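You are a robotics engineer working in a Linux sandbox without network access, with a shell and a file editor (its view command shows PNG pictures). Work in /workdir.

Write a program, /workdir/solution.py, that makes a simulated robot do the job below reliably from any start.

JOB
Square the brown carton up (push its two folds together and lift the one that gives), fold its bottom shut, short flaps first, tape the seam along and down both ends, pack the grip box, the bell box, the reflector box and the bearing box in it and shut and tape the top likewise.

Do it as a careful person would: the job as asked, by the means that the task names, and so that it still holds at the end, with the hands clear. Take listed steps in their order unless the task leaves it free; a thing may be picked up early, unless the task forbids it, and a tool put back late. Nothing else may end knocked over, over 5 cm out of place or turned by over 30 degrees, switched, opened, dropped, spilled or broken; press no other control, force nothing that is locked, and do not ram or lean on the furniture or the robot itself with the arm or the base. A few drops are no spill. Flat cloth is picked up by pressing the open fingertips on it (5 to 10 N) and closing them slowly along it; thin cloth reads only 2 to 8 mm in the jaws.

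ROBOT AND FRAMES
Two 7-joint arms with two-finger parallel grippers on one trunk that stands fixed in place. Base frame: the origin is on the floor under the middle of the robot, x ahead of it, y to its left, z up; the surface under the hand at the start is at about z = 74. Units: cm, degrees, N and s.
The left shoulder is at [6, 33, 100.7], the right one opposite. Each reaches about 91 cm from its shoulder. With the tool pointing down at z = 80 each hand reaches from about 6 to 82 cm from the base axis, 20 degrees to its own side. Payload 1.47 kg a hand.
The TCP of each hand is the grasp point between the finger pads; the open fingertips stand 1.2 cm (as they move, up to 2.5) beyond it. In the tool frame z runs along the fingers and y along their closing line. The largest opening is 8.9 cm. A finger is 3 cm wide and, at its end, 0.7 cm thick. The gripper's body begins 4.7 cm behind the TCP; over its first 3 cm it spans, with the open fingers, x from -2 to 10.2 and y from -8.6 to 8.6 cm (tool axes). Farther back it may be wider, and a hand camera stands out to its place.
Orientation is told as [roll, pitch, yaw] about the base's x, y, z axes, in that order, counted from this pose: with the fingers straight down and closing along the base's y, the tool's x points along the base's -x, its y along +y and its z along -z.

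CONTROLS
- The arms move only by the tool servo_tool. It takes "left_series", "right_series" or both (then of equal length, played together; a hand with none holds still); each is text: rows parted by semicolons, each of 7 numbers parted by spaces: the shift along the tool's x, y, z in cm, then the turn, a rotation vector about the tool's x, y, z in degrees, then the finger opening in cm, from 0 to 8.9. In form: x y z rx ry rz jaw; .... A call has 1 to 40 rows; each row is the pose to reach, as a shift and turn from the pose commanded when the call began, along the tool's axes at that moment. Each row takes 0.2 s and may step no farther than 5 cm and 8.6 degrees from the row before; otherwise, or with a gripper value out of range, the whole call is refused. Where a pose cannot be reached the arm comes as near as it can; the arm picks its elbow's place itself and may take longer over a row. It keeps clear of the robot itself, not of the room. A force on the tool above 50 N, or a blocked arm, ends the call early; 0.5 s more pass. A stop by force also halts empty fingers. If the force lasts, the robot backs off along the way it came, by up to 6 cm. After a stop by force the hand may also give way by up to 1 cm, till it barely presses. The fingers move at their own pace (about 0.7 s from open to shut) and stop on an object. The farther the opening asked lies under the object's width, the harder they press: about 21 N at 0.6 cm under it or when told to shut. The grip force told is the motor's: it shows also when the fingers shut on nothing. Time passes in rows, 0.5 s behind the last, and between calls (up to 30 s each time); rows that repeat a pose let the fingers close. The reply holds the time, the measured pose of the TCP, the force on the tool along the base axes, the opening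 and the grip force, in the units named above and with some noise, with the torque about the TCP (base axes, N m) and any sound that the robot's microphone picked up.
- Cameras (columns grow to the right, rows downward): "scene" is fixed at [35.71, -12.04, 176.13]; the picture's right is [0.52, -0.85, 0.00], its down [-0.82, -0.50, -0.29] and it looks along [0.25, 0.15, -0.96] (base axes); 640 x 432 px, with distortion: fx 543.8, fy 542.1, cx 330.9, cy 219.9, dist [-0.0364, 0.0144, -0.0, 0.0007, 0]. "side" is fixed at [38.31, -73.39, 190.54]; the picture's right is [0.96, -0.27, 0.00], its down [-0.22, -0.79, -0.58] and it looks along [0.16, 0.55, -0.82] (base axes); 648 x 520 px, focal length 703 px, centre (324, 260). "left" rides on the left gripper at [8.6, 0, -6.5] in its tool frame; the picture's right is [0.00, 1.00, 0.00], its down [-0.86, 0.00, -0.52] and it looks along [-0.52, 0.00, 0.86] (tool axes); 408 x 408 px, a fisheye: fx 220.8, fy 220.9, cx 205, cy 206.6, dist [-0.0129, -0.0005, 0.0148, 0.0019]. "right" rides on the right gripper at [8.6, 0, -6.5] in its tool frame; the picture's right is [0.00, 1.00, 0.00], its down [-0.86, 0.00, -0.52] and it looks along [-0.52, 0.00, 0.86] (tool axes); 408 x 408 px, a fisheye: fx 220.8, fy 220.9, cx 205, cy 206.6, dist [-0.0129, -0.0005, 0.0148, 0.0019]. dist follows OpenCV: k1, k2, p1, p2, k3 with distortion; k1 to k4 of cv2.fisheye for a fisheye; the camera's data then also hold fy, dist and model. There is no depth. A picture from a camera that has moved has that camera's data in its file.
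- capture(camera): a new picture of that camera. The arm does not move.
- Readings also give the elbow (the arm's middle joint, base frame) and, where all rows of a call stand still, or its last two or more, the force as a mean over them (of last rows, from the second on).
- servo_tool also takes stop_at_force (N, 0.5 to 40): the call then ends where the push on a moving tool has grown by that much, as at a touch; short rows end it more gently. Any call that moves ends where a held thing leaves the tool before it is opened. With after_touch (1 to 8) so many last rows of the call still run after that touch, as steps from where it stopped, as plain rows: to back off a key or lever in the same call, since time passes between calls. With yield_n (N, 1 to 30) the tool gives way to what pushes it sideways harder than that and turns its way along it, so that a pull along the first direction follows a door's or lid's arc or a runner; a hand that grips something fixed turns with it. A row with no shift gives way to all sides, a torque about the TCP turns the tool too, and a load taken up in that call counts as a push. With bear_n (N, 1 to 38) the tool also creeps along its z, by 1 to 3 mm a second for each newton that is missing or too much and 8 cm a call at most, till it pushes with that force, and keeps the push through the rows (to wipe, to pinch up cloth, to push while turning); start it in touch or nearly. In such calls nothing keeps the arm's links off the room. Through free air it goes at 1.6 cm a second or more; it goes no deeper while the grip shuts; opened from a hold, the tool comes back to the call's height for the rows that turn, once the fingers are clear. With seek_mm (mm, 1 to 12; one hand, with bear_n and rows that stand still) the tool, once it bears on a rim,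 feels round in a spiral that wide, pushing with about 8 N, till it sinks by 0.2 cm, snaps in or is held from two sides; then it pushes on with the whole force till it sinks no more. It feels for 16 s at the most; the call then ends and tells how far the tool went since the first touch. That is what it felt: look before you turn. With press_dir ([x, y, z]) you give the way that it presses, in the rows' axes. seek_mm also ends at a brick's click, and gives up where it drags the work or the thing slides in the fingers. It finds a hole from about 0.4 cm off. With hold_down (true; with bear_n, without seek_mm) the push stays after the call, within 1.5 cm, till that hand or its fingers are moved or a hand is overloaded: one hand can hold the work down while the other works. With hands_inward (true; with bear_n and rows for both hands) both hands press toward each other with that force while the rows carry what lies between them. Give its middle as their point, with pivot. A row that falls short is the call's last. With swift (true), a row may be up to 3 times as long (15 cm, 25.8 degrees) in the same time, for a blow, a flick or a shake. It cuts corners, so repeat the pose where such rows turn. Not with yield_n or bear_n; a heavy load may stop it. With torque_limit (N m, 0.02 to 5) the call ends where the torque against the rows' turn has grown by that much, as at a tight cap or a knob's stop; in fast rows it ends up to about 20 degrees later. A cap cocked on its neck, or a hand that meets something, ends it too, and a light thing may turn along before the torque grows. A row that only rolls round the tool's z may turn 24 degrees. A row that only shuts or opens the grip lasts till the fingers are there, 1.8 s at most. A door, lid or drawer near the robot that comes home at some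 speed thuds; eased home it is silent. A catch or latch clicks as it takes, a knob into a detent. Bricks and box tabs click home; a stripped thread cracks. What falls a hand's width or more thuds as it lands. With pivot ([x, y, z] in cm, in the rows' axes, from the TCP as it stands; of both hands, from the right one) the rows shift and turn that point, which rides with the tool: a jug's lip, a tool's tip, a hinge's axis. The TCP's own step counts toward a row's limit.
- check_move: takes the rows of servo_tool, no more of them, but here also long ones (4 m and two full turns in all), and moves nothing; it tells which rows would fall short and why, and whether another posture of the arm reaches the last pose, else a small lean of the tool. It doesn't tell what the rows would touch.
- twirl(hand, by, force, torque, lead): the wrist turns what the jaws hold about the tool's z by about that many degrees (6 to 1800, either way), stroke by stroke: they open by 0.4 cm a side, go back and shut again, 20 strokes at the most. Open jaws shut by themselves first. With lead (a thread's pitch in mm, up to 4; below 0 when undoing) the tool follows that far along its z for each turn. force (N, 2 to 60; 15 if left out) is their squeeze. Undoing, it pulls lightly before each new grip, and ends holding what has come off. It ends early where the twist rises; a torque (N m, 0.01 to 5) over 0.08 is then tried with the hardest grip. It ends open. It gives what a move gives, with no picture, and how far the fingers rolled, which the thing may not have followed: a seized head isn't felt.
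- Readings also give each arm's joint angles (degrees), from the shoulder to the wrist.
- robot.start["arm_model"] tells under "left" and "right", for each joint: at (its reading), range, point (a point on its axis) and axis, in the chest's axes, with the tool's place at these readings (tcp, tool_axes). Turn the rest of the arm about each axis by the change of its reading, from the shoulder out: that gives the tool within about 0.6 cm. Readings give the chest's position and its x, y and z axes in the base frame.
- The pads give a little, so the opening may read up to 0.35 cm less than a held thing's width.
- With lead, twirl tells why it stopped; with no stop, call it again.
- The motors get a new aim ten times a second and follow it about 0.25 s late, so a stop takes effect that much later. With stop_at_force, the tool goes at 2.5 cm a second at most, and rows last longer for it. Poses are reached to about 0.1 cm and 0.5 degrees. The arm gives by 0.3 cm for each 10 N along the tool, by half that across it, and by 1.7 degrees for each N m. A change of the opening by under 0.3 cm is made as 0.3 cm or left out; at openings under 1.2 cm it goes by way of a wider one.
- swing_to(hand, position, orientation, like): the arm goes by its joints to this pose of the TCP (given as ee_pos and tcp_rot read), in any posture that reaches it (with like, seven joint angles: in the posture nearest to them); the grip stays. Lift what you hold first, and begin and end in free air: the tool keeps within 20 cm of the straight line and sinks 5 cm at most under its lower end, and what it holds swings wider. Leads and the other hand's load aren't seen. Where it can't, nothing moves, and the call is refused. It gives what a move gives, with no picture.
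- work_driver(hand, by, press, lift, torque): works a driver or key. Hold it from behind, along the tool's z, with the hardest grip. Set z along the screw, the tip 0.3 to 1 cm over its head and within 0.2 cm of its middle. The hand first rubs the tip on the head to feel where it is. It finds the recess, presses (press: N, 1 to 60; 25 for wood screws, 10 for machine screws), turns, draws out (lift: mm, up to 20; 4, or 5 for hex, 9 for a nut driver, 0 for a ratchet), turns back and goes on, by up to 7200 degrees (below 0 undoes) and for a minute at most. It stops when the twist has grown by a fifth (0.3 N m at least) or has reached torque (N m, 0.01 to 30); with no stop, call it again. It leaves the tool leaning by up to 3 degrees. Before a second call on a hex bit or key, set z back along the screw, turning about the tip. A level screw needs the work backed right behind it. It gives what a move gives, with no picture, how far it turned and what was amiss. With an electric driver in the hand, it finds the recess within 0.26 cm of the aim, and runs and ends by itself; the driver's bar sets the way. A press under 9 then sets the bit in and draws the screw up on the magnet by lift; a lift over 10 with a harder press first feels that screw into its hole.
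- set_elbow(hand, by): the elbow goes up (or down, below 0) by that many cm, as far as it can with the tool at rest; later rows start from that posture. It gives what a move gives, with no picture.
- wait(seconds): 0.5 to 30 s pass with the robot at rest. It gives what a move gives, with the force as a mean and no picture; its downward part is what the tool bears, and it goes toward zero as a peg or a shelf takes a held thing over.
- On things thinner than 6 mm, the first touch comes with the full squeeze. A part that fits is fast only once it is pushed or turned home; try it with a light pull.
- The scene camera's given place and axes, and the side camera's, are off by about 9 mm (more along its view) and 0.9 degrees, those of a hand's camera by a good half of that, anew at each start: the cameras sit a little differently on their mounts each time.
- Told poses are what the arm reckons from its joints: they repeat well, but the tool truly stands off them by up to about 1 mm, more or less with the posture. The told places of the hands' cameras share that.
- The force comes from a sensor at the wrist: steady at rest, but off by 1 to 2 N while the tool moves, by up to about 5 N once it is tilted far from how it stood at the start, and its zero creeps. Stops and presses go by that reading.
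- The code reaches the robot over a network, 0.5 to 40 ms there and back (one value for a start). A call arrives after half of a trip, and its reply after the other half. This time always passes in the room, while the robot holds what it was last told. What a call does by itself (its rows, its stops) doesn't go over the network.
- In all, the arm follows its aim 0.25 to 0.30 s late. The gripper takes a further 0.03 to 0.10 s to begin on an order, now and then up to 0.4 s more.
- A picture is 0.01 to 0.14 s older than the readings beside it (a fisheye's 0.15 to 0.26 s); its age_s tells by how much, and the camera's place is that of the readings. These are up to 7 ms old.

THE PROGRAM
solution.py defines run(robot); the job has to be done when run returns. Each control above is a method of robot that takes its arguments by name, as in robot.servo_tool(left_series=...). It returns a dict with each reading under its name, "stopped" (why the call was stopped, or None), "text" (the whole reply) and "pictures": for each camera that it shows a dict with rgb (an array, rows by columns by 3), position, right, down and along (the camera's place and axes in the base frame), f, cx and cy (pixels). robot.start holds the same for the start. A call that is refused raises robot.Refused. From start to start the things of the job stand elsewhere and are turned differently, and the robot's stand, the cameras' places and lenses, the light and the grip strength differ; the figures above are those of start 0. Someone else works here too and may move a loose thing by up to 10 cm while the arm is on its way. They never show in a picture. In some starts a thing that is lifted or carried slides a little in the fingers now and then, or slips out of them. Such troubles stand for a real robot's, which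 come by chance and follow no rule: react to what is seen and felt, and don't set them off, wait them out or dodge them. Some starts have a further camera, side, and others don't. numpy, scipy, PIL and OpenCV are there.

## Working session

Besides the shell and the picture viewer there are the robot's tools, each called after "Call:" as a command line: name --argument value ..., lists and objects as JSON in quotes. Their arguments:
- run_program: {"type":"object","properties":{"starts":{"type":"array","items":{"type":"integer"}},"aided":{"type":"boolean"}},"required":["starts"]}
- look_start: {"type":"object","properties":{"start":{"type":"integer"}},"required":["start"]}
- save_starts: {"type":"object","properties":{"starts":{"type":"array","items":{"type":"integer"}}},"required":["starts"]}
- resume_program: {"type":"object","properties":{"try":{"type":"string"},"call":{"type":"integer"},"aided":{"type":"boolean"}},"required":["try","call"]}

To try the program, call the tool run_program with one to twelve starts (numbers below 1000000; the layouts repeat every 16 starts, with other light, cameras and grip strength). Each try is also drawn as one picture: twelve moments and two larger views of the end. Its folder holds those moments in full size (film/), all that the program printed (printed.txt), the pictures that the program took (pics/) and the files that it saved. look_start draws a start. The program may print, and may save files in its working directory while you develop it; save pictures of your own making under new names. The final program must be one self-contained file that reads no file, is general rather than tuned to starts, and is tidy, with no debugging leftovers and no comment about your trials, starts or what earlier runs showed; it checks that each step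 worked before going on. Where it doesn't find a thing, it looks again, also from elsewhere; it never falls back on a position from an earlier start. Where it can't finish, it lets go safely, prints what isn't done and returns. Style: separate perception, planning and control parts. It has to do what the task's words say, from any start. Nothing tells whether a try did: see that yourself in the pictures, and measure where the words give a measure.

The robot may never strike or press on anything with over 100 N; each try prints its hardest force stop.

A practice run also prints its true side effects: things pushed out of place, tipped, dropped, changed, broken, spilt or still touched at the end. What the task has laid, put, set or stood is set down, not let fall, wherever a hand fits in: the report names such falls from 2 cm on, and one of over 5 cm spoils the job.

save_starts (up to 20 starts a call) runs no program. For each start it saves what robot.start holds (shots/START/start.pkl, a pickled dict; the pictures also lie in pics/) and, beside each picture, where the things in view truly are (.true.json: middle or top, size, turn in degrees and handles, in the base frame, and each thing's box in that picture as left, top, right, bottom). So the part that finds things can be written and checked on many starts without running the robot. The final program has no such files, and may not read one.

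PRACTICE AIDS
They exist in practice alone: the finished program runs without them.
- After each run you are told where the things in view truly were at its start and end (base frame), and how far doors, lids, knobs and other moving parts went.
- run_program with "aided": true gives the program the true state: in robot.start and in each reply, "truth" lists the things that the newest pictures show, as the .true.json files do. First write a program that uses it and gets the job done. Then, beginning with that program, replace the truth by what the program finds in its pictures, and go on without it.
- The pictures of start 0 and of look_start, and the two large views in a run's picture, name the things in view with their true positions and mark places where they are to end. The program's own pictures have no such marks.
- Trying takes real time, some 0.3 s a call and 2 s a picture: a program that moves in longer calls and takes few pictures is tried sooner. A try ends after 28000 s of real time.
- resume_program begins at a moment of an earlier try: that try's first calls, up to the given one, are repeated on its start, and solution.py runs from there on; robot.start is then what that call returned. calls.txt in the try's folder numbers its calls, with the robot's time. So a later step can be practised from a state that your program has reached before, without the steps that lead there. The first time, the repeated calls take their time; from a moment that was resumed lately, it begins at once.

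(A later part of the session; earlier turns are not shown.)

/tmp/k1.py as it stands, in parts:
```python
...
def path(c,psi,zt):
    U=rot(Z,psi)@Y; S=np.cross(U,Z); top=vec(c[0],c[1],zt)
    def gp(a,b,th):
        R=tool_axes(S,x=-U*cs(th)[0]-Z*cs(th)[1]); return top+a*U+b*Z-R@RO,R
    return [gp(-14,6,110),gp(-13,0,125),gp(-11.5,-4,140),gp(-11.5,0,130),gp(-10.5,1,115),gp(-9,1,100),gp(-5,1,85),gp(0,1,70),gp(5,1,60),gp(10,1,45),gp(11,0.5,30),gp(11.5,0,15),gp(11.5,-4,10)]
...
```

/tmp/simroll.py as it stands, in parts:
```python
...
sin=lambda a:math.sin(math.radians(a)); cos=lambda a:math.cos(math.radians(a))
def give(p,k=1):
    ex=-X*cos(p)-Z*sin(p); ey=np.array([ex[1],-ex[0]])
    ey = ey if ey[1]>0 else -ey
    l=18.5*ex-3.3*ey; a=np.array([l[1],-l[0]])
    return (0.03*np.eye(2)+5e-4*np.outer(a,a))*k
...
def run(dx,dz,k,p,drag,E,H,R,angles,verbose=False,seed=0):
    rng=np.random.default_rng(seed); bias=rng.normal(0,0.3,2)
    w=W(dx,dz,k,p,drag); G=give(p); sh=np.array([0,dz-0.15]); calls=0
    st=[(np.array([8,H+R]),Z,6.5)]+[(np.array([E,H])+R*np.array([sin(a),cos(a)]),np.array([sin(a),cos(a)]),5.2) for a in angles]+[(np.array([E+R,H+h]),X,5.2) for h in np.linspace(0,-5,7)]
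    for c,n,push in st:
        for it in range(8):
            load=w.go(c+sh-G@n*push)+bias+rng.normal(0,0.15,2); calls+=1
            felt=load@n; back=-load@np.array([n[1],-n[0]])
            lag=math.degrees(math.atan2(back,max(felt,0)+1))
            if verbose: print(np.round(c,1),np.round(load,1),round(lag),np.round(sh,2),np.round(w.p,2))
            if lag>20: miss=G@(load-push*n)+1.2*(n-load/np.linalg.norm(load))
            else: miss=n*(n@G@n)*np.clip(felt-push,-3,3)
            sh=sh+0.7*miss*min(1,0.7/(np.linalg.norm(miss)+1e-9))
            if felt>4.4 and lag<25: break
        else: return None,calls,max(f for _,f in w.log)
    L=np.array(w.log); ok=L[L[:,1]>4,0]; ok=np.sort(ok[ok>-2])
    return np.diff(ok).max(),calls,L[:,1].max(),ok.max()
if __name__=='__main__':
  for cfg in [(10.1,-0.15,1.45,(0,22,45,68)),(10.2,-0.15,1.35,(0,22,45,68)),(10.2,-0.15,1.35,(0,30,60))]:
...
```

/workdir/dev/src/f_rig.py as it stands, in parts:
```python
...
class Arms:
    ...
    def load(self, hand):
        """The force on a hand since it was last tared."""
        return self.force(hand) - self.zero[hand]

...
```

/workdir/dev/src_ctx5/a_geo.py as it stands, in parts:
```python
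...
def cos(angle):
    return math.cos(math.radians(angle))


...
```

```bash
cd /tmp; python - <<'EOF'
from simroll import *
for dx in (-0.6,0.2,0.6):
    print('dx',dx); print(run(dx,0.2,1.25,40,1.0,10.2,-0.15,1.35,(0,22,45,68),True))
EOF
```

```text
dx -0.6
[8.  1.2] [-0.9  4.2] 10 [0.   0.05] [7.94 1.23]
[8.  1.2] [-1.   5.4] 9 [ 0.   -0.12] [7.82 1.21]
[10.2  1.2] [1.5 0.9] -38 [ 0.  -0.2] [10.76  0.45]
[10.2  1.2] [1.3 0.2] -45 [ 0.   -0.41] [10.82  0.17]
[10.2  1.2] [1.2 0.3] -43 [ 0.   -0.63] [10.83 -0.06]
[10.2  1.2] [1.  0.2] -37 [ 0.   -0.85] [10.83 -0.28]
[10.2  1.2] [1.1 0.2] -44 [ 0.   -1.06] [10.83 -0.49]
[10.2  1.2] [1.2 0.2] -45 [ 0.   -1.28] [10.83 -0.71]
[10.2  1.2] [1.4 0.4] -44 [ 0.   -1.49] [10.83 -0.92]
[10.2  1.2] [1.3 0.5] -41 [ 0.   -1.71] [10.83 -1.14]
(None, 10, np.float64(5.350534067257575))
dx 0.2
[8.  1.2] [-0.9  4.2] 10 [0.   0.05] [7.94 1.23]
[8.  1.2] [-1.   5.4] 9 [ 0.   -0.12] [7.82 1.21]
[10.2  1.2] [-0.8  5.1] 7 [ 0.  -0.2] [9.94 1.22]
[10.7  1.1] [-1.1  4.1] 30 [ 0.   -0.21] [10.23  1.23]
[10.7  1.1] [0.1 4.2] 16 [ 0.29 -0.11] [10.73  1.19]
[10.7  1.1] [-0.4  4.4] 22 [ 0.28 -0.15] [10.65  1.2 ]
[10.7  1.1] [1.3 1.5] -13 [ 0.47 -0.1 ] [11.41  0.73]
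[10.7  1.1] [2.3 1.9] -21 [ 0.44 -0.19] [11.47  0.59]
[10.7  1.1] [2.8 1.9] -27 [ 0.41 -0.27] [11.53  0.44]
[10.7  1.1] [2.9 1.6] -31 [ 0.38 -0.34] [11.57  0.3 ]
[10.7  1.1] [2.9 1.1] -37 [ 0.34 -0.42] [11.59  0.17]
(None, 11, np.float64(5.350534067257575))
dx 0.6
[8.  1.2] [-0.9  4.2] 10 [0.   0.05] [7.94 1.23]
[8.  1.2] [-1.   5.4] 9 [ 0.   -0.12] [7.82 1.21]
[10.2  1.2] [-0.8  5.1] 7 [ 0.  -0.2] [9.94 1.22]
[10.7  1.1] [-1.1  4.1] 30 [ 0.   -0.21] [10.23  1.23]
[10.7  1.1] [-1.   3.7] 30 [ 0.29 -0.11] [10.6   1.24]
[10.7  1.1] [-0.4  3.6] 22 [ 0.62 -0.05] [11.07  1.21]
[10.7  1.1] [1.  1.3] -10 [ 0.87 -0.05] [11.77  0.78]
[10.7  1.1] [2.1 2.1] -17 [ 0.84 -0.14] [11.82  0.69]
[10.7  1.1] [2.8 2.2] -23 [ 0.81 -0.22] [11.89  0.54]
[10.7  1.1] [2.9 2. ] -27 [ 0.78 -0.28] [11.94  0.41]
[10.7  1.1] [3.  1.4] -33 [ 0.75 -0.35] [11.97  0.28]
(None, 11, np.float64(5.350534067257575))
```

```bash
cd /tmp; python - <<'EOF'
import re
s=open('/tmp/simroll.py').read()
a=s.index("            felt=load@n"); b=s.index("        else: return None")
s=s[:a]+"""            felt=np.linalg.norm(load); back=-load@np.array([n[1],-n[0]])
            lag=math.degrees(math.atan2(back,max(load@n,0)+SOFT))
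            if verbose: print(np.round(c,1),np.round(load,1),round(lag),np.round(sh,2),np.round(w.p,2))
            if abs(lag)>TH: miss=G@(load-push*n)+1.2*(n-load/np.linalg.norm(load))
            else: miss=n*(n@G@n)*np.clip(load@n-push,-3,3)
            sh=sh+GAIN*miss*min(1,0.7/(np.linalg.norm(miss)+1e-9))
            if felt>4.4 and lag<ACC: break
"""+s[b:]
s=s[:s.index("if __name__")]+"""
SOFT,TH,GAIN,ACC=1,20,0.7,25
def test(cfg):
    out=[]
    for p in (28,40):
        res=[run(dx,dz,k,p,dr,*cfg,seed=i) for i,(dx,dz,k,dr) in enumerate([(dx,dz,k,dr) for dx in (-0.6,-0.2,0.2,0.6) for dz in (-0.2,0.2) for k,dr in ((0.8,0.3),(1.0,0.5),(1.25,1.0))])]
        good=[r for r in res if r[0] is not None]
        out.append((p,'fail',len(res)-len(good),'gap %.1f/%.1f calls %.0f/%d Fmax %.1f depth %.1f'%(np.mean([r[0] for r in good]),max(r[0] for r in good),np.mean([r[1] for r in good]),max(r[1] for r in good),max(r[2] for r in res),min(r[3] for r in good))))
    print(cfg,SOFT,TH,GAIN,ACC,*out,sep=' ')
"""
open('/tmp/simroll.py','w').write(s)
EOF
python - <<'EOF'
import sys; sys.path.insert(0,'/tmp')
import simroll as S
for S.SOFT,S.TH,S.GAIN,S.ACC in ((1,20,0.7,25),(1,15,0.7,25),(1,15,1.0,25),(1,12,0.7,20),(1,15,0.7,30)):
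    S.test((10.2,-0.15,1.35,(0,22,45,68)))
EOF
```

```text
(10.2, -0.15, 1.35, (0, 22, 45, 68)) 1 20 0.7 25 (28, 'fail', 2, 'gap 0.3/0.5 calls 18/24 Fmax 7.9 depth 4.9') (40, 'fail', 8, 'gap 0.3/0.3 calls 19/30 Fmax 8.0 depth 5.0')
(10.2, -0.15, 1.35, (0, 22, 45, 68)) 1 15 0.7 25 (28, 'fail', 1, 'gap 0.3/0.5 calls 17/24 Fmax 8.1 depth 4.9') (40, 'fail', 6, 'gap 0.3/0.7 calls 19/27 Fmax 7.7 depth 5.0')
(10.2, -0.15, 1.35, (0, 22, 45, 68)) 1 15 1.0 25 (28, 'fail', 1, 'gap 0.3/0.4 calls 15/21 Fmax 7.8 depth 4.9') (40, 'fail', 3, 'gap 0.3/0.5 calls 16/23 Fmax 7.3 depth 4.9')
(10.2, -0.15, 1.35, (0, 22, 45, 68)) 1 12 0.7 20 (28, 'fail', 2, 'gap 0.3/0.5 calls 17/24 Fmax 7.8 depth 4.9') (40, 'fail', 5, 'gap 0.3/0.7 calls 18/27 Fmax 7.5 depth 5.0')
(10.2, -0.15, 1.35, (0, 22, 45, 68)) 1 15 0.7 30 (28, 'fail', 2, 'gap 0.3/0.5 calls 17/24 Fmax 7.8 depth 4.9') (40, 'fail', 7, 'gap 0.3/0.7 calls 19/27 Fmax 7.7 depth 5.0')
```

```bash
cat > /tmp/simroll2.py <<'EOF'
import numpy as np, math, sys
from simroll import give, X, Z, sin, cos
class W:
    def __init__(s,dx,dz,k,p,drag,sg): s.sg=np.array([sg,1]); s.c=np.array([10.2+dx,-0.15+dz]); s.G=give(p,k); s.K=np.linalg.inv(s.G); s.p=None; s.R=1.25; s.drag=drag; s.log=[]
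    def f(s,p):
        d=p*s.sg-s.c; q=np.maximum(d,0); r=np.linalg.norm(q)
        if r<1e-6: n=X if d[0]>d[1] else Z; r=d.max()
        else: n=q/r
        F=60*max(0,s.R-r); n=n*s.sg
        return F*n - s.drag*min(1,F/4)*np.array([n[1],-n[0]]),n,F
    def go(s,c):
        if s.p is None: s.p=c.copy()+([0,0.6] if s.sg[0]>0 else [-1.5,0]); s.cmd=c
        for t in np.linspace(0,1,8)[1:]:
            cc=s.cmd+t*(c-s.cmd)
            for _ in range(120): s.p=s.p+0.01*(s.f(s.p)[0]-s.K@(s.p-cc))
            _,n,F=s.f(s.p); d=s.p*s.sg-s.c
            s.log.append((min(d[0],0)-min(d[1],0),F))
        s.cmd=c
        return s.f(s.p)[0]
def rot(a): return np.array([[cos(a),sin(a)],[-sin(a),cos(a)]])
def run(dx,dz,k,p,drag,sg,verbose=False,seed=0):
    rng=np.random.default_rng(seed); bias=rng.normal(0,0.3,2)
    w=W(dx,dz,k,p,drag,sg); G=give(p); calls=0
    if sg>0:
        sh=np.array([0,dz-0.15]); st=[(np.array([x,1.2]),Z,pu) for x,pu in ((7,6.5),(9,5.2))]+[(np.array([11.5,h]),X,5.2) for h in np.linspace(-1,-5.5,6)]
    else:
        sh=np.array([-0.3-dx*0.7,0]); st=[(np.array([-11.5,h]),-X,5.2) for h in np.linspace(-5.5,-0.6,7)]+[(np.array([x,1.2]),Z,7.5) for x in (-8.5,-6,-4)]
    last=st[0][1]
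    def go(c):
        nonlocal calls
        calls+=1; load=w.go(c)+bias+rng.normal(0,0.15,2)
        if verbose: print(np.round(c,2),np.round(load,1),np.round(sh,2),np.round(w.p,2))
        return load
    for c,n,push in st:
        if n@last<0.5:
            m=last
            for it in range(20):
                at=cmd+G@load; F=np.linalg.norm(load)
                if F>2: m=rot(DR)@load/F
                if F>4.4 and m@n>cos(END): break
                ahead=rot(STEP*(F>4.4))@m
                cmd=at+RR*(ahead-m)-G@ahead*PUSH; load=go(cmd)
            else: return None,calls,max(f for _,f in w.log)
            sh=n*((at-c)@n+0.0); last=n
            if verbose: print('edge done')
        for it in range(6):
            cmd=c+sh-G@n*push; load=go(cmd); felt=load@n
            sh=sh+0.7*n*(n@G@n)*np.clip(felt-push,-3,3)
            if felt>4.4: break
        else: return None,calls,max(f for _,f in w.log)
    L=np.array(w.log); ok=L[L[:,1]>4,0]; ok=np.sort(ok[ok>-3])
    return np.diff(ok).max(),calls,L[:,1].max(),ok.max()
DR,END,STEP,RR,PUSH=5,20,22,1.3,5.4
def test():
    out=[]
    for p,sg in ((28,1),(40,1),(72,-1)):
        res=[run(dx,dz,k,p,dr,sg,seed=i) for i,(dx,dz,k,dr) in enumerate([(dx,dz,k,dr) for dx in (-0.6,0,0.6) for dz in (-0.2,0.2) for k,dr in ((0.8,0.3),(1.0,0.6),(1.25,1.0),(1,0.1))])]
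        good=[r for r in res if r[0] is not None]
        out.append(f'| {p} fail {len(res)-len(good)} gap %.1f/%.1f calls %.0f/%d Fmax %.1f depth %.1f'%(np.mean([r[0] for r in good]),max(r[0] for r in good),np.mean([r[1] for r in good]),max(r[1] for r in good),max(r[2] for r in res),min(r[3] for r in good)))
    print(DR,END,STEP,RR,PUSH,*out,sep=' ')
EOF
cd /tmp; python - <<'EOF'
import simroll2 as S
for S.DR,S.END,S.STEP,S.RR,S.PUSH in ((5,20,22,1.3,5.4),(5,20,25,1.3,5.2),(8,15,20,1.3,5.2),(0,22,25,1.3,5.2)):
    S.test()
EOF
```

```text
5 20 22 1.3 5.4 | 28 fail 20 gap 0.3/0.5 calls 22/27 Fmax 7.3 depth 5.1 | 40 fail 21 gap 0.3/0.3 calls 21/25 Fmax 7.0 depth 5.2 | 72 fail 0 gap 0.4/0.4 calls 16/18 Fmax 10.2 depth 5.1
5 20 25 1.3 5.2 | 28 fail 17 gap 0.3/0.6 calls 21/27 Fmax 7.3 depth 5.1 | 40 fail 22 gap 0.4/0.5 calls 21/23 Fmax 7.0 depth 5.5 | 72 fail 0 gap 0.4/0.4 calls 17/19 Fmax 8.5 depth 5.1
numpy/_core/fromnumeric.py:3860: RuntimeWarning: Mean of empty slice.
  return _methods._mean(a, axis=axis, dtype=dtype,
numpy/_core/_methods.py:144: RuntimeWarning: invalid value encountered in scalar divide
  ret = ret.dtype.type(ret / rcount)
Traceback (most recent call last):
  File "<stdin>", line 3, in <module>
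  File "/tmp/simroll2.py", line 59, in test
    out.append(f'| {p} fail {len(res)-len(good)} gap %.1f/%.1f calls %.0f/%d Fmax %.1f depth %.1f'%(np.mean([r[0] for r in good]),max(r[0] for r in good),np.mean([r[1] for r in good]),max(r[1] for r in good),max(r[2] for r in res),min(r[3] for r in good)))
                                                                                                                                  ~~~^^^^^^^^^^^^^^^^^^^^
ValueError: max() iterable argument is empty
```

```bash
cd /tmp; python - <<'EOF'
import simroll2 as S
print(S.run(0,0.2,1.0,40,0.6,1,True))
print(S.run(0,0.2,1.25,40,1.0,1,True))
EOF
```

```text
[7.56 0.58] [-0.5  5.5] [0.   0.05] [7.   1.21]
[9.45 0.65] [-0.6  5. ] [ 0.   -0.02] [8.93 1.22]
[9.62 0.78] [-0.4  4. ] [ 0.   -0.03] [9.2  1.23]
[9.69 0.67] [-0.7  4.6] [ 0.   -0.03] [9.19 1.22]
[9.9  0.76] [-0.7  4. ] [ 0.   -0.03] [9.47 1.23]
[9.98 0.65] [-0.9  5. ] [ 0.   -0.03] [9.47 1.22]
[10.17  0.79] [-0.7  3.7] [ 0.   -0.03] [9.75 1.24]
[10.29  0.63] [-0.6  5.1] [ 0.   -0.03] [9.76 1.21]
[10.45  0.77] [-0.5  4.1] [ 0.   -0.03] [10.02  1.23]
[10.52  0.67] [-0.6  5. ] [ 0.   -0.03] [10.02  1.22]
[10.68  0.8 ] [-0.3  4. ] [ 0.   -0.03] [10.3   1.23]
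[10.75  0.69] [-0.  5.] [ 0.   -0.03] [10.29  1.21]
[10.89  0.78] [1.3 4.3] [ 0.   -0.03] [10.69  1.12]
[10.95  0.76] [2.3 4.2] [ 0.   -0.03] [10.89  0.99]
[10.91  0.72] [1.8 5.2] [ 0.   -0.03] [10.71  1.09]
[10.91  0.76] [1.7 4.7] [ 0.   -0.03] [10.73  1.09]
[10.92  0.77] [2.  4.5] [ 0.   -0.03] [10.79  1.06]
[10.91  0.75] [1.8 4.7] [ 0.   -0.03] [10.76  1.07]
[10.92  0.76] [2.1 4.9] [ 0.   -0.03] [10.77  1.07]
[10.9   0.76] [1.5 4.8] [ 0.   -0.03] [10.72  1.1 ]
[10.93  0.79] [2.1 4.1] [ 0.   -0.03] [10.83  1.04]
[10.91  0.74] [1.9 4.8] [ 0.   -0.03] [10.74  1.08]
(None, 22, np.float64(5.573886624389419))
[7.56 0.58] [-0.9  4.2] [0.   0.05] [6.94 1.23]
[7.56 0.42] [-1.   5.4] [ 0.   -0.12] [6.82 1.21]
[9.45 0.47] [-0.8  5.1] [ 0.  -0.2] [8.74 1.22]
[9.61 0.62] [-1.1  3.7] [ 0.   -0.21] [9.02 1.23]
[9.74 0.46] [-1.1  5. ] [ 0.   -0.21] [9.03 1.22]
[9.93 0.62] [-1.3  3.9] [ 0.   -0.21] [9.33 1.23]
[10.04  0.48] [-1.1  4.7] [ 0.   -0.21] [9.34 1.22]
[10.26  0.62] [-1.   3.9] [ 0.   -0.21] [9.66 1.23]
[10.37  0.48] [-0.9  5. ] [ 0.   -0.21] [9.67 1.22]
[10.54  0.63] [-1.   4.1] [ 0.   -0.21] [9.96 1.23]
[10.63  0.51] [-1.1  4.7] [ 0.   -0.21] [9.95 1.22]
[10.85  0.64] [-0.5  4. ] [ 0.   -0.21] [10.3   1.23]
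[10.93  0.52] [-0.7  4.7] [ 0.   -0.21] [10.3   1.22]
[11.13  0.63] [1.9 1.9] [ 0.   -0.21] [11.24  0.67]
[10.97  0.66] [1.3 4.9] [ 0.   -0.21] [10.74  1.08]
[11.01  0.69] [0.8 4.1] [ 0.   -0.21] [10.7   1.12]
[11.01  0.64] [0.9 4.6] [ 0.   -0.21] [10.65  1.13]
[11.1   0.66] [2.  2.5] [ 0.   -0.21] [11.16  0.77]
[10.99  0.66] [0.8 4.5] [ 0.   -0.21] [10.62  1.15]
[11.09  0.68] [1.7 3.1] [ 0.   -0.21] [11.08  0.86]
[11.03  0.66] [2.4 4.3] [ 0.   -0.21] [10.94  0.96]
[10.99  0.62] [0.5 4.6] [ 0.   -0.21] [10.56  1.17]
[11.11  0.65] [2.2 2.4] [ 0.   -0.21] [11.2   0.72]
(None, 23, np.float64(5.350534157117335))
```

```bash
cd /tmp; cat > /tmp/simroll3.py <<'EOF'
from simroll2 import *
def run(dx,dz,k,p,drag,verbose=False,seed=0,H=-0.3,OUT=12.3):
    rng=np.random.default_rng(seed); bias=rng.normal(0,0.3,2)
    w=W(dx,dz,k,p,drag,1); G=give(p); calls=0
    sh=np.array([0,dz-0.15])
    st=[(np.array([x,1.2]),Z,6.5,1) for x in (6,8)]+[(np.array([9.,1.2]),Z,5.8,1)]+[(np.array([x,1.2]),Z,5.8,0) for x in (10,11,OUT-0.5)]+[(np.array([OUT,H]),X,0,0)]+[(np.array([11.5,h]),X,5.2,1) for h in np.linspace(H,-5.5,7)]
    for c,n,push,chk in st:
        for it in range(8):
            calls+=1; load=w.go(c+sh-G@n*push)+bias+rng.normal(0,0.15,2); felt=load@n
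            if verbose: print(np.round(c,2),np.round(load,1),np.round(sh,2),np.round(w.p,2))
            if not chk: break
            sh=sh+0.7*n*(n@G@n)*np.clip(felt-push,-4,3)
            if felt>4.4: break
        else: return None,calls,max(f for _,f in w.log)
    L=np.array(w.log); ok=L[L[:,1]>4,0]; ok=np.sort(ok[ok>-2])
    return np.diff(ok).max(),calls,L[:,1].max(),ok.max()
for H,OUT in ((-0.3,12.3),(-0.5,12.3),(-0.1,12.5)):
    out=[]
    for p in (28,40):
        res=[run(dx,dz,k,p,dr,seed=i,H=H,OUT=OUT) for i,(dx,dz,k,dr) in enumerate([(dx,dz,k,dr) for dx in (-0.8,-0.4,0,0.4,0.8) for dz in (-0.2,0.2) for k,dr in ((0.8,0.3),(1.0,0.6),(1.25,1.0))])]
        good=[r for r in res if r[0] is not None]
        out.append(f'| {p} fail {len(res)-len(good)} gap %.1f/%.1f calls %.0f/%d Fmax %.1f depth %.1f'%(np.mean([r[0] for r in good]),max(r[0] for r in good),np.mean([r[1] for r in good]),max(r[1] for r in good),max(r[2] for r in res),min(r[3] for r in good)))
    print(H,OUT,*out)
EOF
python /tmp/simroll3.py
```

```text
-0.3 12.3 | 28 fail 0 gap 0.4/0.9 calls 16/20 Fmax 13.5 depth 5.2 | 40 fail 0 gap 0.4/0.9 calls 15/19 Fmax 11.8 depth 5.2
-0.5 12.3 | 28 fail 0 gap 0.6/1.1 calls 16/20 Fmax 13.5 depth 5.2 | 40 fail 0 gap 0.6/1.1 calls 15/19 Fmax 11.8 depth 5.2
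-0.1 12.5 | 28 fail 0 gap 0.3/0.7 calls 16/20 Fmax 13.5 depth 5.2 | 40 fail 0 gap 0.3/0.6 calls 15/19 Fmax 11.8 depth 5.2
```

```bash
cd /workdir; sed -n 1,125p runs/035*/printed.txt | cut -c1-190
```

```text
=== 9 pack the grip box: call 308 clock 694.1 cpu 1
  find grip box [67.1 30.7 -3.4 10.4  4.8  3. ] 0.89 67 TRUE [67.0, 30.7, 75.9] -94.0 tilt 0
  costs  chose 4 1.3
  confirm [-0.1  0.  -0.3] 0.9 76
    width 4.72
    width 4.72
    width 4.72
  confirm [-0.1 -0.2  0.2] 0.98 65
    stop: stopped in row 8 (left hand): the force on the tool changed by as much as was asked; the commanded pose now lies on the row's line, as far along as the tool got
    set [0.01 0.05 0.14]
    width 4.72
  carton
     [ 62.5   1.  182.8  88.8 -55.  -51.1] 0.93 225
     TRUE [62.8, 0.9, 74.8] -177.0 bbf=90 btf=-51 bw=91 fbf=90 ftf=-54 lbf=90 ltf=0 lw=89 rbf=90 rtf=0 rw=89
  inside grip box [-1.   0.2  0.2] [10.4  4.8  3. ] 0.74 70 TRUE [-0.99  0.25  1.3 ] tilt 5
  confirm [-0.  -0.   0.1] 0.98 57
  carton
     [ 63.1   1.8 181.   88.7 -54.4 -51.1] 0.92 221
     TRUE [63.4, 1.7, 74.8] -179.0 bbf=90 btf=-51 bw=91 fbf=90 ftf=-54 lbf=90 ltf=0 lw=89 rbf=90 rtf=0 rw=89
  inside grip box [-6.6  0.5 -2. ] [10.4  4.8  3. ] 0.99 73 TRUE [-6.19  0.61  1.4 ] tilt 0
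=== 10 pack the bell box: call 355 clock 775.3 cpu 3
  find bell box [54.2 31.5 -3.7  5.4  5.4  4. ] 0.93 56 TRUE [54.1, 31.5, 76.4] -94.0 tilt 0
  costs  chose 2 1.1
  confirm [-0.1  0.1  0.7] 0.77 47
    width 5.4
    width 5.4
    width 5.4
  confirm [ 0.  -0.1  0.1] 0.73 66
    stop: stopped in row 8 (left hand): the force on the tool changed by as much as was asked; the commanded pose now lies on the row's line, as far along as the tool got
    set [ 0.01 -0.01 -0.02]
    width 5.4
  carton
     [ 63.2   1.8 181.   88.6 -54.6 -51.3] 0.94 225
     TRUE [63.4, 1.7, 74.8] -179.0 bbf=90 btf=-51 bw=91 fbf=90 ftf=-54 lbf=90 ltf=0 lw=89 rbf=90 rtf=0 rw=89
  inside grip box [-6.6  0.6 -1.7] [10.4  4.8  3. ] 0.96 71 TRUE [-6.19  0.61  1.4 ] tilt 0
  inside bell box [  0.8  -3.5 -89.9] [5.4 5.4 4. ] 0.98 50 TRUE [ 1.14 -3.52  1.8 ] tilt 4
=== 11 pack the reflector box: call 384 clock 829.7 cpu 5
  find reflector box [53.5 22.2 -3.6  6.6  4.4  2.6] 0.79 46 TRUE [53.5, 22.2, 75.7] -94.0 tilt 0
  costs  chose 12 2.5
  confirm [-0.1 -0.   0.2] 0.74 34
    width 4.32
    width 4.32
    width 4.32
  confirm [ 0.3 -0.   0.1] 1.0 57
    stop: stopped in row 8 (left hand): the force on the tool changed by as much as was asked; the commanded pose now lies on the row's line, as far along as the tool got
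    set [-0.06 -0.03 -0.01]
    width 4.32
  carton
     [ 63.2   1.8 181.   88.6 -54.5 -51.2] 0.95 225
     TRUE [63.4, 1.7, 74.8] -179.0 bbf=90 btf=-51 bw=91 fbf=90 ftf=-54 lbf=90 ltf=0 lw=89 rbf=90 rtf=0 rw=89
  inside grip box [-6.6  0.5 -1.9] [10.4  4.8  3. ] 0.99 73 TRUE [-6.19  0.61  1.4 ] tilt 0
  inside bell box [ 0.8 -3.6  0.1] [5.4 5.4 4. ] 0.96 47 TRUE [ 1.14 -3.52  1.8 ] tilt 4
  inside reflector box [1.1 2.9 0.1] [6.6 4.4 2.6] 0.91 53 TRUE [1.45 2.98 1.1 ] tilt 5
  confirm [ 0.1 -0.   0.2] 1.0 51
    stop: stopped in row 4 (left hand): the force on the tool changed by as much as was asked; the commanded pose now lies on the row's line, as far along as the tool got
Trying to pack the reflector box: a hand met something on its way in.
     in <lambda>:1774 > pack:2058 > push:2116 > feel_in:1484 call 419
  carton
     [ 63.1   1.9 180.8  88.5 -54.4 -50.9] 0.94 225
     TRUE [63.3, 1.8, 74.8] -179.0 bbf=90 btf=-51 bw=91 fbf=90 ftf=-54 lbf=90 ltf=0 lw=89 rbf=90 rtf=0 rw=89
  inside grip box [-6.6  0.5 -1.7] [10.4  4.8  3. ] 0.99 73 TRUE [-6.29  0.61  1.4 ] tilt 0
  inside bell box [ 0.8 -3.5 -0.1] [5.4 5.4 4. ] 0.98 50 TRUE [ 1.04 -3.52  1.8 ] tilt 4
  inside reflector box [1.2 2.9 0.2] [6.6 4.4 2.6] 0.91 53 TRUE [1.35 2.98 1.1 ] tilt 5
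  confirm [-0.  -0.   0.2] 0.96 49
    stop: stopped in row 4 (left hand): the force on the tool changed by as much as was asked; the commanded pose now lies on the row's line, as far along as the tool got
Trying to pack the reflector box: a hand met something on its way in.
     in <lambda>:1774 > pack:2058 > push:2116 > feel_in:1484 call 438
  carton
     [ 63.    1.9 180.8  88.4 -54.2 -51.2] 0.93 223
     TRUE [63.3, 1.8, 74.8] -179.0 bbf=90 btf=-51 bw=91 fbf=90 ftf=-54 lbf=90 ltf=0 lw=89 rbf=90 rtf=0 rw=89
  inside grip box [-6.7  0.6 -1.9] [10.4  4.8  3. ] 0.95 70 TRUE [-6.29  0.61  1.4 ] tilt 0
  inside bell box [ 0.8 -3.6 90. ] [5.4 5.4 4. ] 0.98 48 TRUE [ 1.04 -3.52  1.8 ] tilt 4
  inside reflector box [ 1.2  2.9 -0. ] [6.6 4.4 2.6] 0.84 49 TRUE [1.45 2.98 1.1 ] tilt 5
  confirm [ 0.1 -0.   0.1] 0.98 50
    stop: stopped in row 4 (left hand): the force on the tool changed by as much as was asked; the commanded pose now lies on the row's line, as far along as the tool got
Trying to pack the reflector box: a hand met something on its way in.
     in <lambda>:1774 > pack:2058 > push:2116 > feel_in:1484 call 457
  carton
     [ 63.    2.  180.6  88.6 -54.3 -51.2] 0.94 225
     TRUE [63.3, 1.9, 74.8] -180.0 bbf=90 btf=-51 bw=91 fbf=90 ftf=-54 lbf=90 ltf=0 lw=89 rbf=90 rtf=0 rw=89
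  inside grip box [-6.7  0.6 -1.9] [10.4  4.8  3. ] 0.97 72 TRUE [-6.3  0.5  1.4] tilt 0
  inside bell box [ 0.8 -3.5  0.1] [5.4 5.4 4. ] 0.98 48 TRUE [ 1.2 -3.5  1.8] tilt 4
  inside reflector box [1.2 2.9 0.3] [6.6 4.4 2.6] 0.88 51 TRUE [1.4 3.  1.1] tilt 5
  confirm [0.2 0.  0.1] 1.0 51
  carton
     [ 62.9   2.3 180.   88.6 -54.2 -51. ] 0.94 225
     TRUE [63.1, 2.3, 74.8] 180.0 bbf=90 btf=-51 bw=91 fbf=90 ftf=-54 lbf=90 ltf=0 lw=89 rbf=90 rtf=0 rw=89
  inside grip box [-6.7  0.6 -1.9] [10.4  4.8  3. ] 0.99 73 TRUE [-6.4  0.6  1.4] tilt 0
  inside bell box [ 0.8 -3.6 89.4] [5.4 5.4 4. ] 0.92 47 TRUE [ 1.1 -3.5  1.8] tilt 4
  inside reflector box [7.6 3.2 2. ] [6.6 4.4 2.6] 0.9 53 TRUE [7.6 3.3 1.2] tilt 0
=== 12 pack the bearing box: call 488 clock 1020.8 cpu 12
  find bearing box [ 66.   21.5 -93.5   4.6   4.6   3. ] 0.87 45 TRUE [65.9, 21.4, 75.9] -94.0 tilt 0
  costs  chose 36 3.8
  confirm [-0.2  0.   0. ] 0.97 64
    width 4.61
    width 4.61
    width 4.61
  confirm [0.  0.  0.1] 1.0 49
    stop: stopped in row 8 (left hand): the force on the tool changed by as much as was asked; the commanded pose now lies on the row's line, as far along as the tool got
    set [ 0.08 -0.09 -0.35]
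    width 4.61
  carton
     [ 62.9   2.4 180.1  88.6 -54.1 -50.9] 0.94 228
     TRUE [63.1, 2.3, 74.8] 180.0 bbf=90 btf=-51 bw=91 fbf=90 ftf=-54 lbf=90 ltf=0 lw=89 rbf=90 rtf=0 rw=89
  inside grip box [-6.7  0.6 -1.8] [10.4  4.8  3. ] 0.96 71 TRUE [-6.4  0.6  1.4] tilt 0
  inside bell box [  0.8  -3.6 -89.9] [5.4 5.4 4. ] 0.98 48 TRUE [ 1.1 -3.5  1.8] tilt 4
  inside reflector box [7.6 3.3 2.4] [6.6 4.4 2.6] 0.88 52 TRUE [7.6 3.3 1.2] tilt 0
  inside bearing box [ 0.5  3.1 -0.3] [4.6 4.6 3. ] 0.98 51 TRUE [0.6 3.1 1.1] tilt 0
=== 13 fold the short top flaps: call 517 clock 1071.7 cpu 14
  costs [132507.     196.       6.3      0.6] chose 3 2.2
  confirm [-0.1 -0.  -0.5] 0.74 102
    folded False [ 2.7 -0.8  2.6] [-4.8 -1.7  7.4]
  carton
     [ 62.8   2.3 179.2  88.8 -54.  -50.6] 0.99 252
     [ 62.8   2.3 179.2  88.9 -54.  -50.7] 0.72 176
     TRUE [63.0, 2.2, 74.8] 179.0 bbf=90 btf=-51 bw=91 fbf=90 ftf=-53 lbf=90 ltf=86 lw=89 rbf=90 rtf=89 rw=89
=== 14 fold the long top flaps: call 536 clock 1133.0 cpu 17
  costs [0.  0.1 0.2] chose 0 0.0
  confirm [ 0.1 -0.1  0.5] 0.79 209
    folded False [-1.   2.1  5.3] [ 0.2 -2.   5.3]
  carton
     [ 62.8   2.4 179.   88.6  49.2  49.8] 0.98 213
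     [ 62.8   2.4 178.9  88.6 -54.  -35.6] 0.35 104
     TRUE [63.0, 2.3, 74.8] 179.0 bbf=90 btf=49 bw=91 fbf=90 ftf=48 lbf=90 ltf=88 lw=89 rbf=90 rtf=89 rw=89
=== 15 tape the top: call 554 clock 1187.5 cpu 20
```

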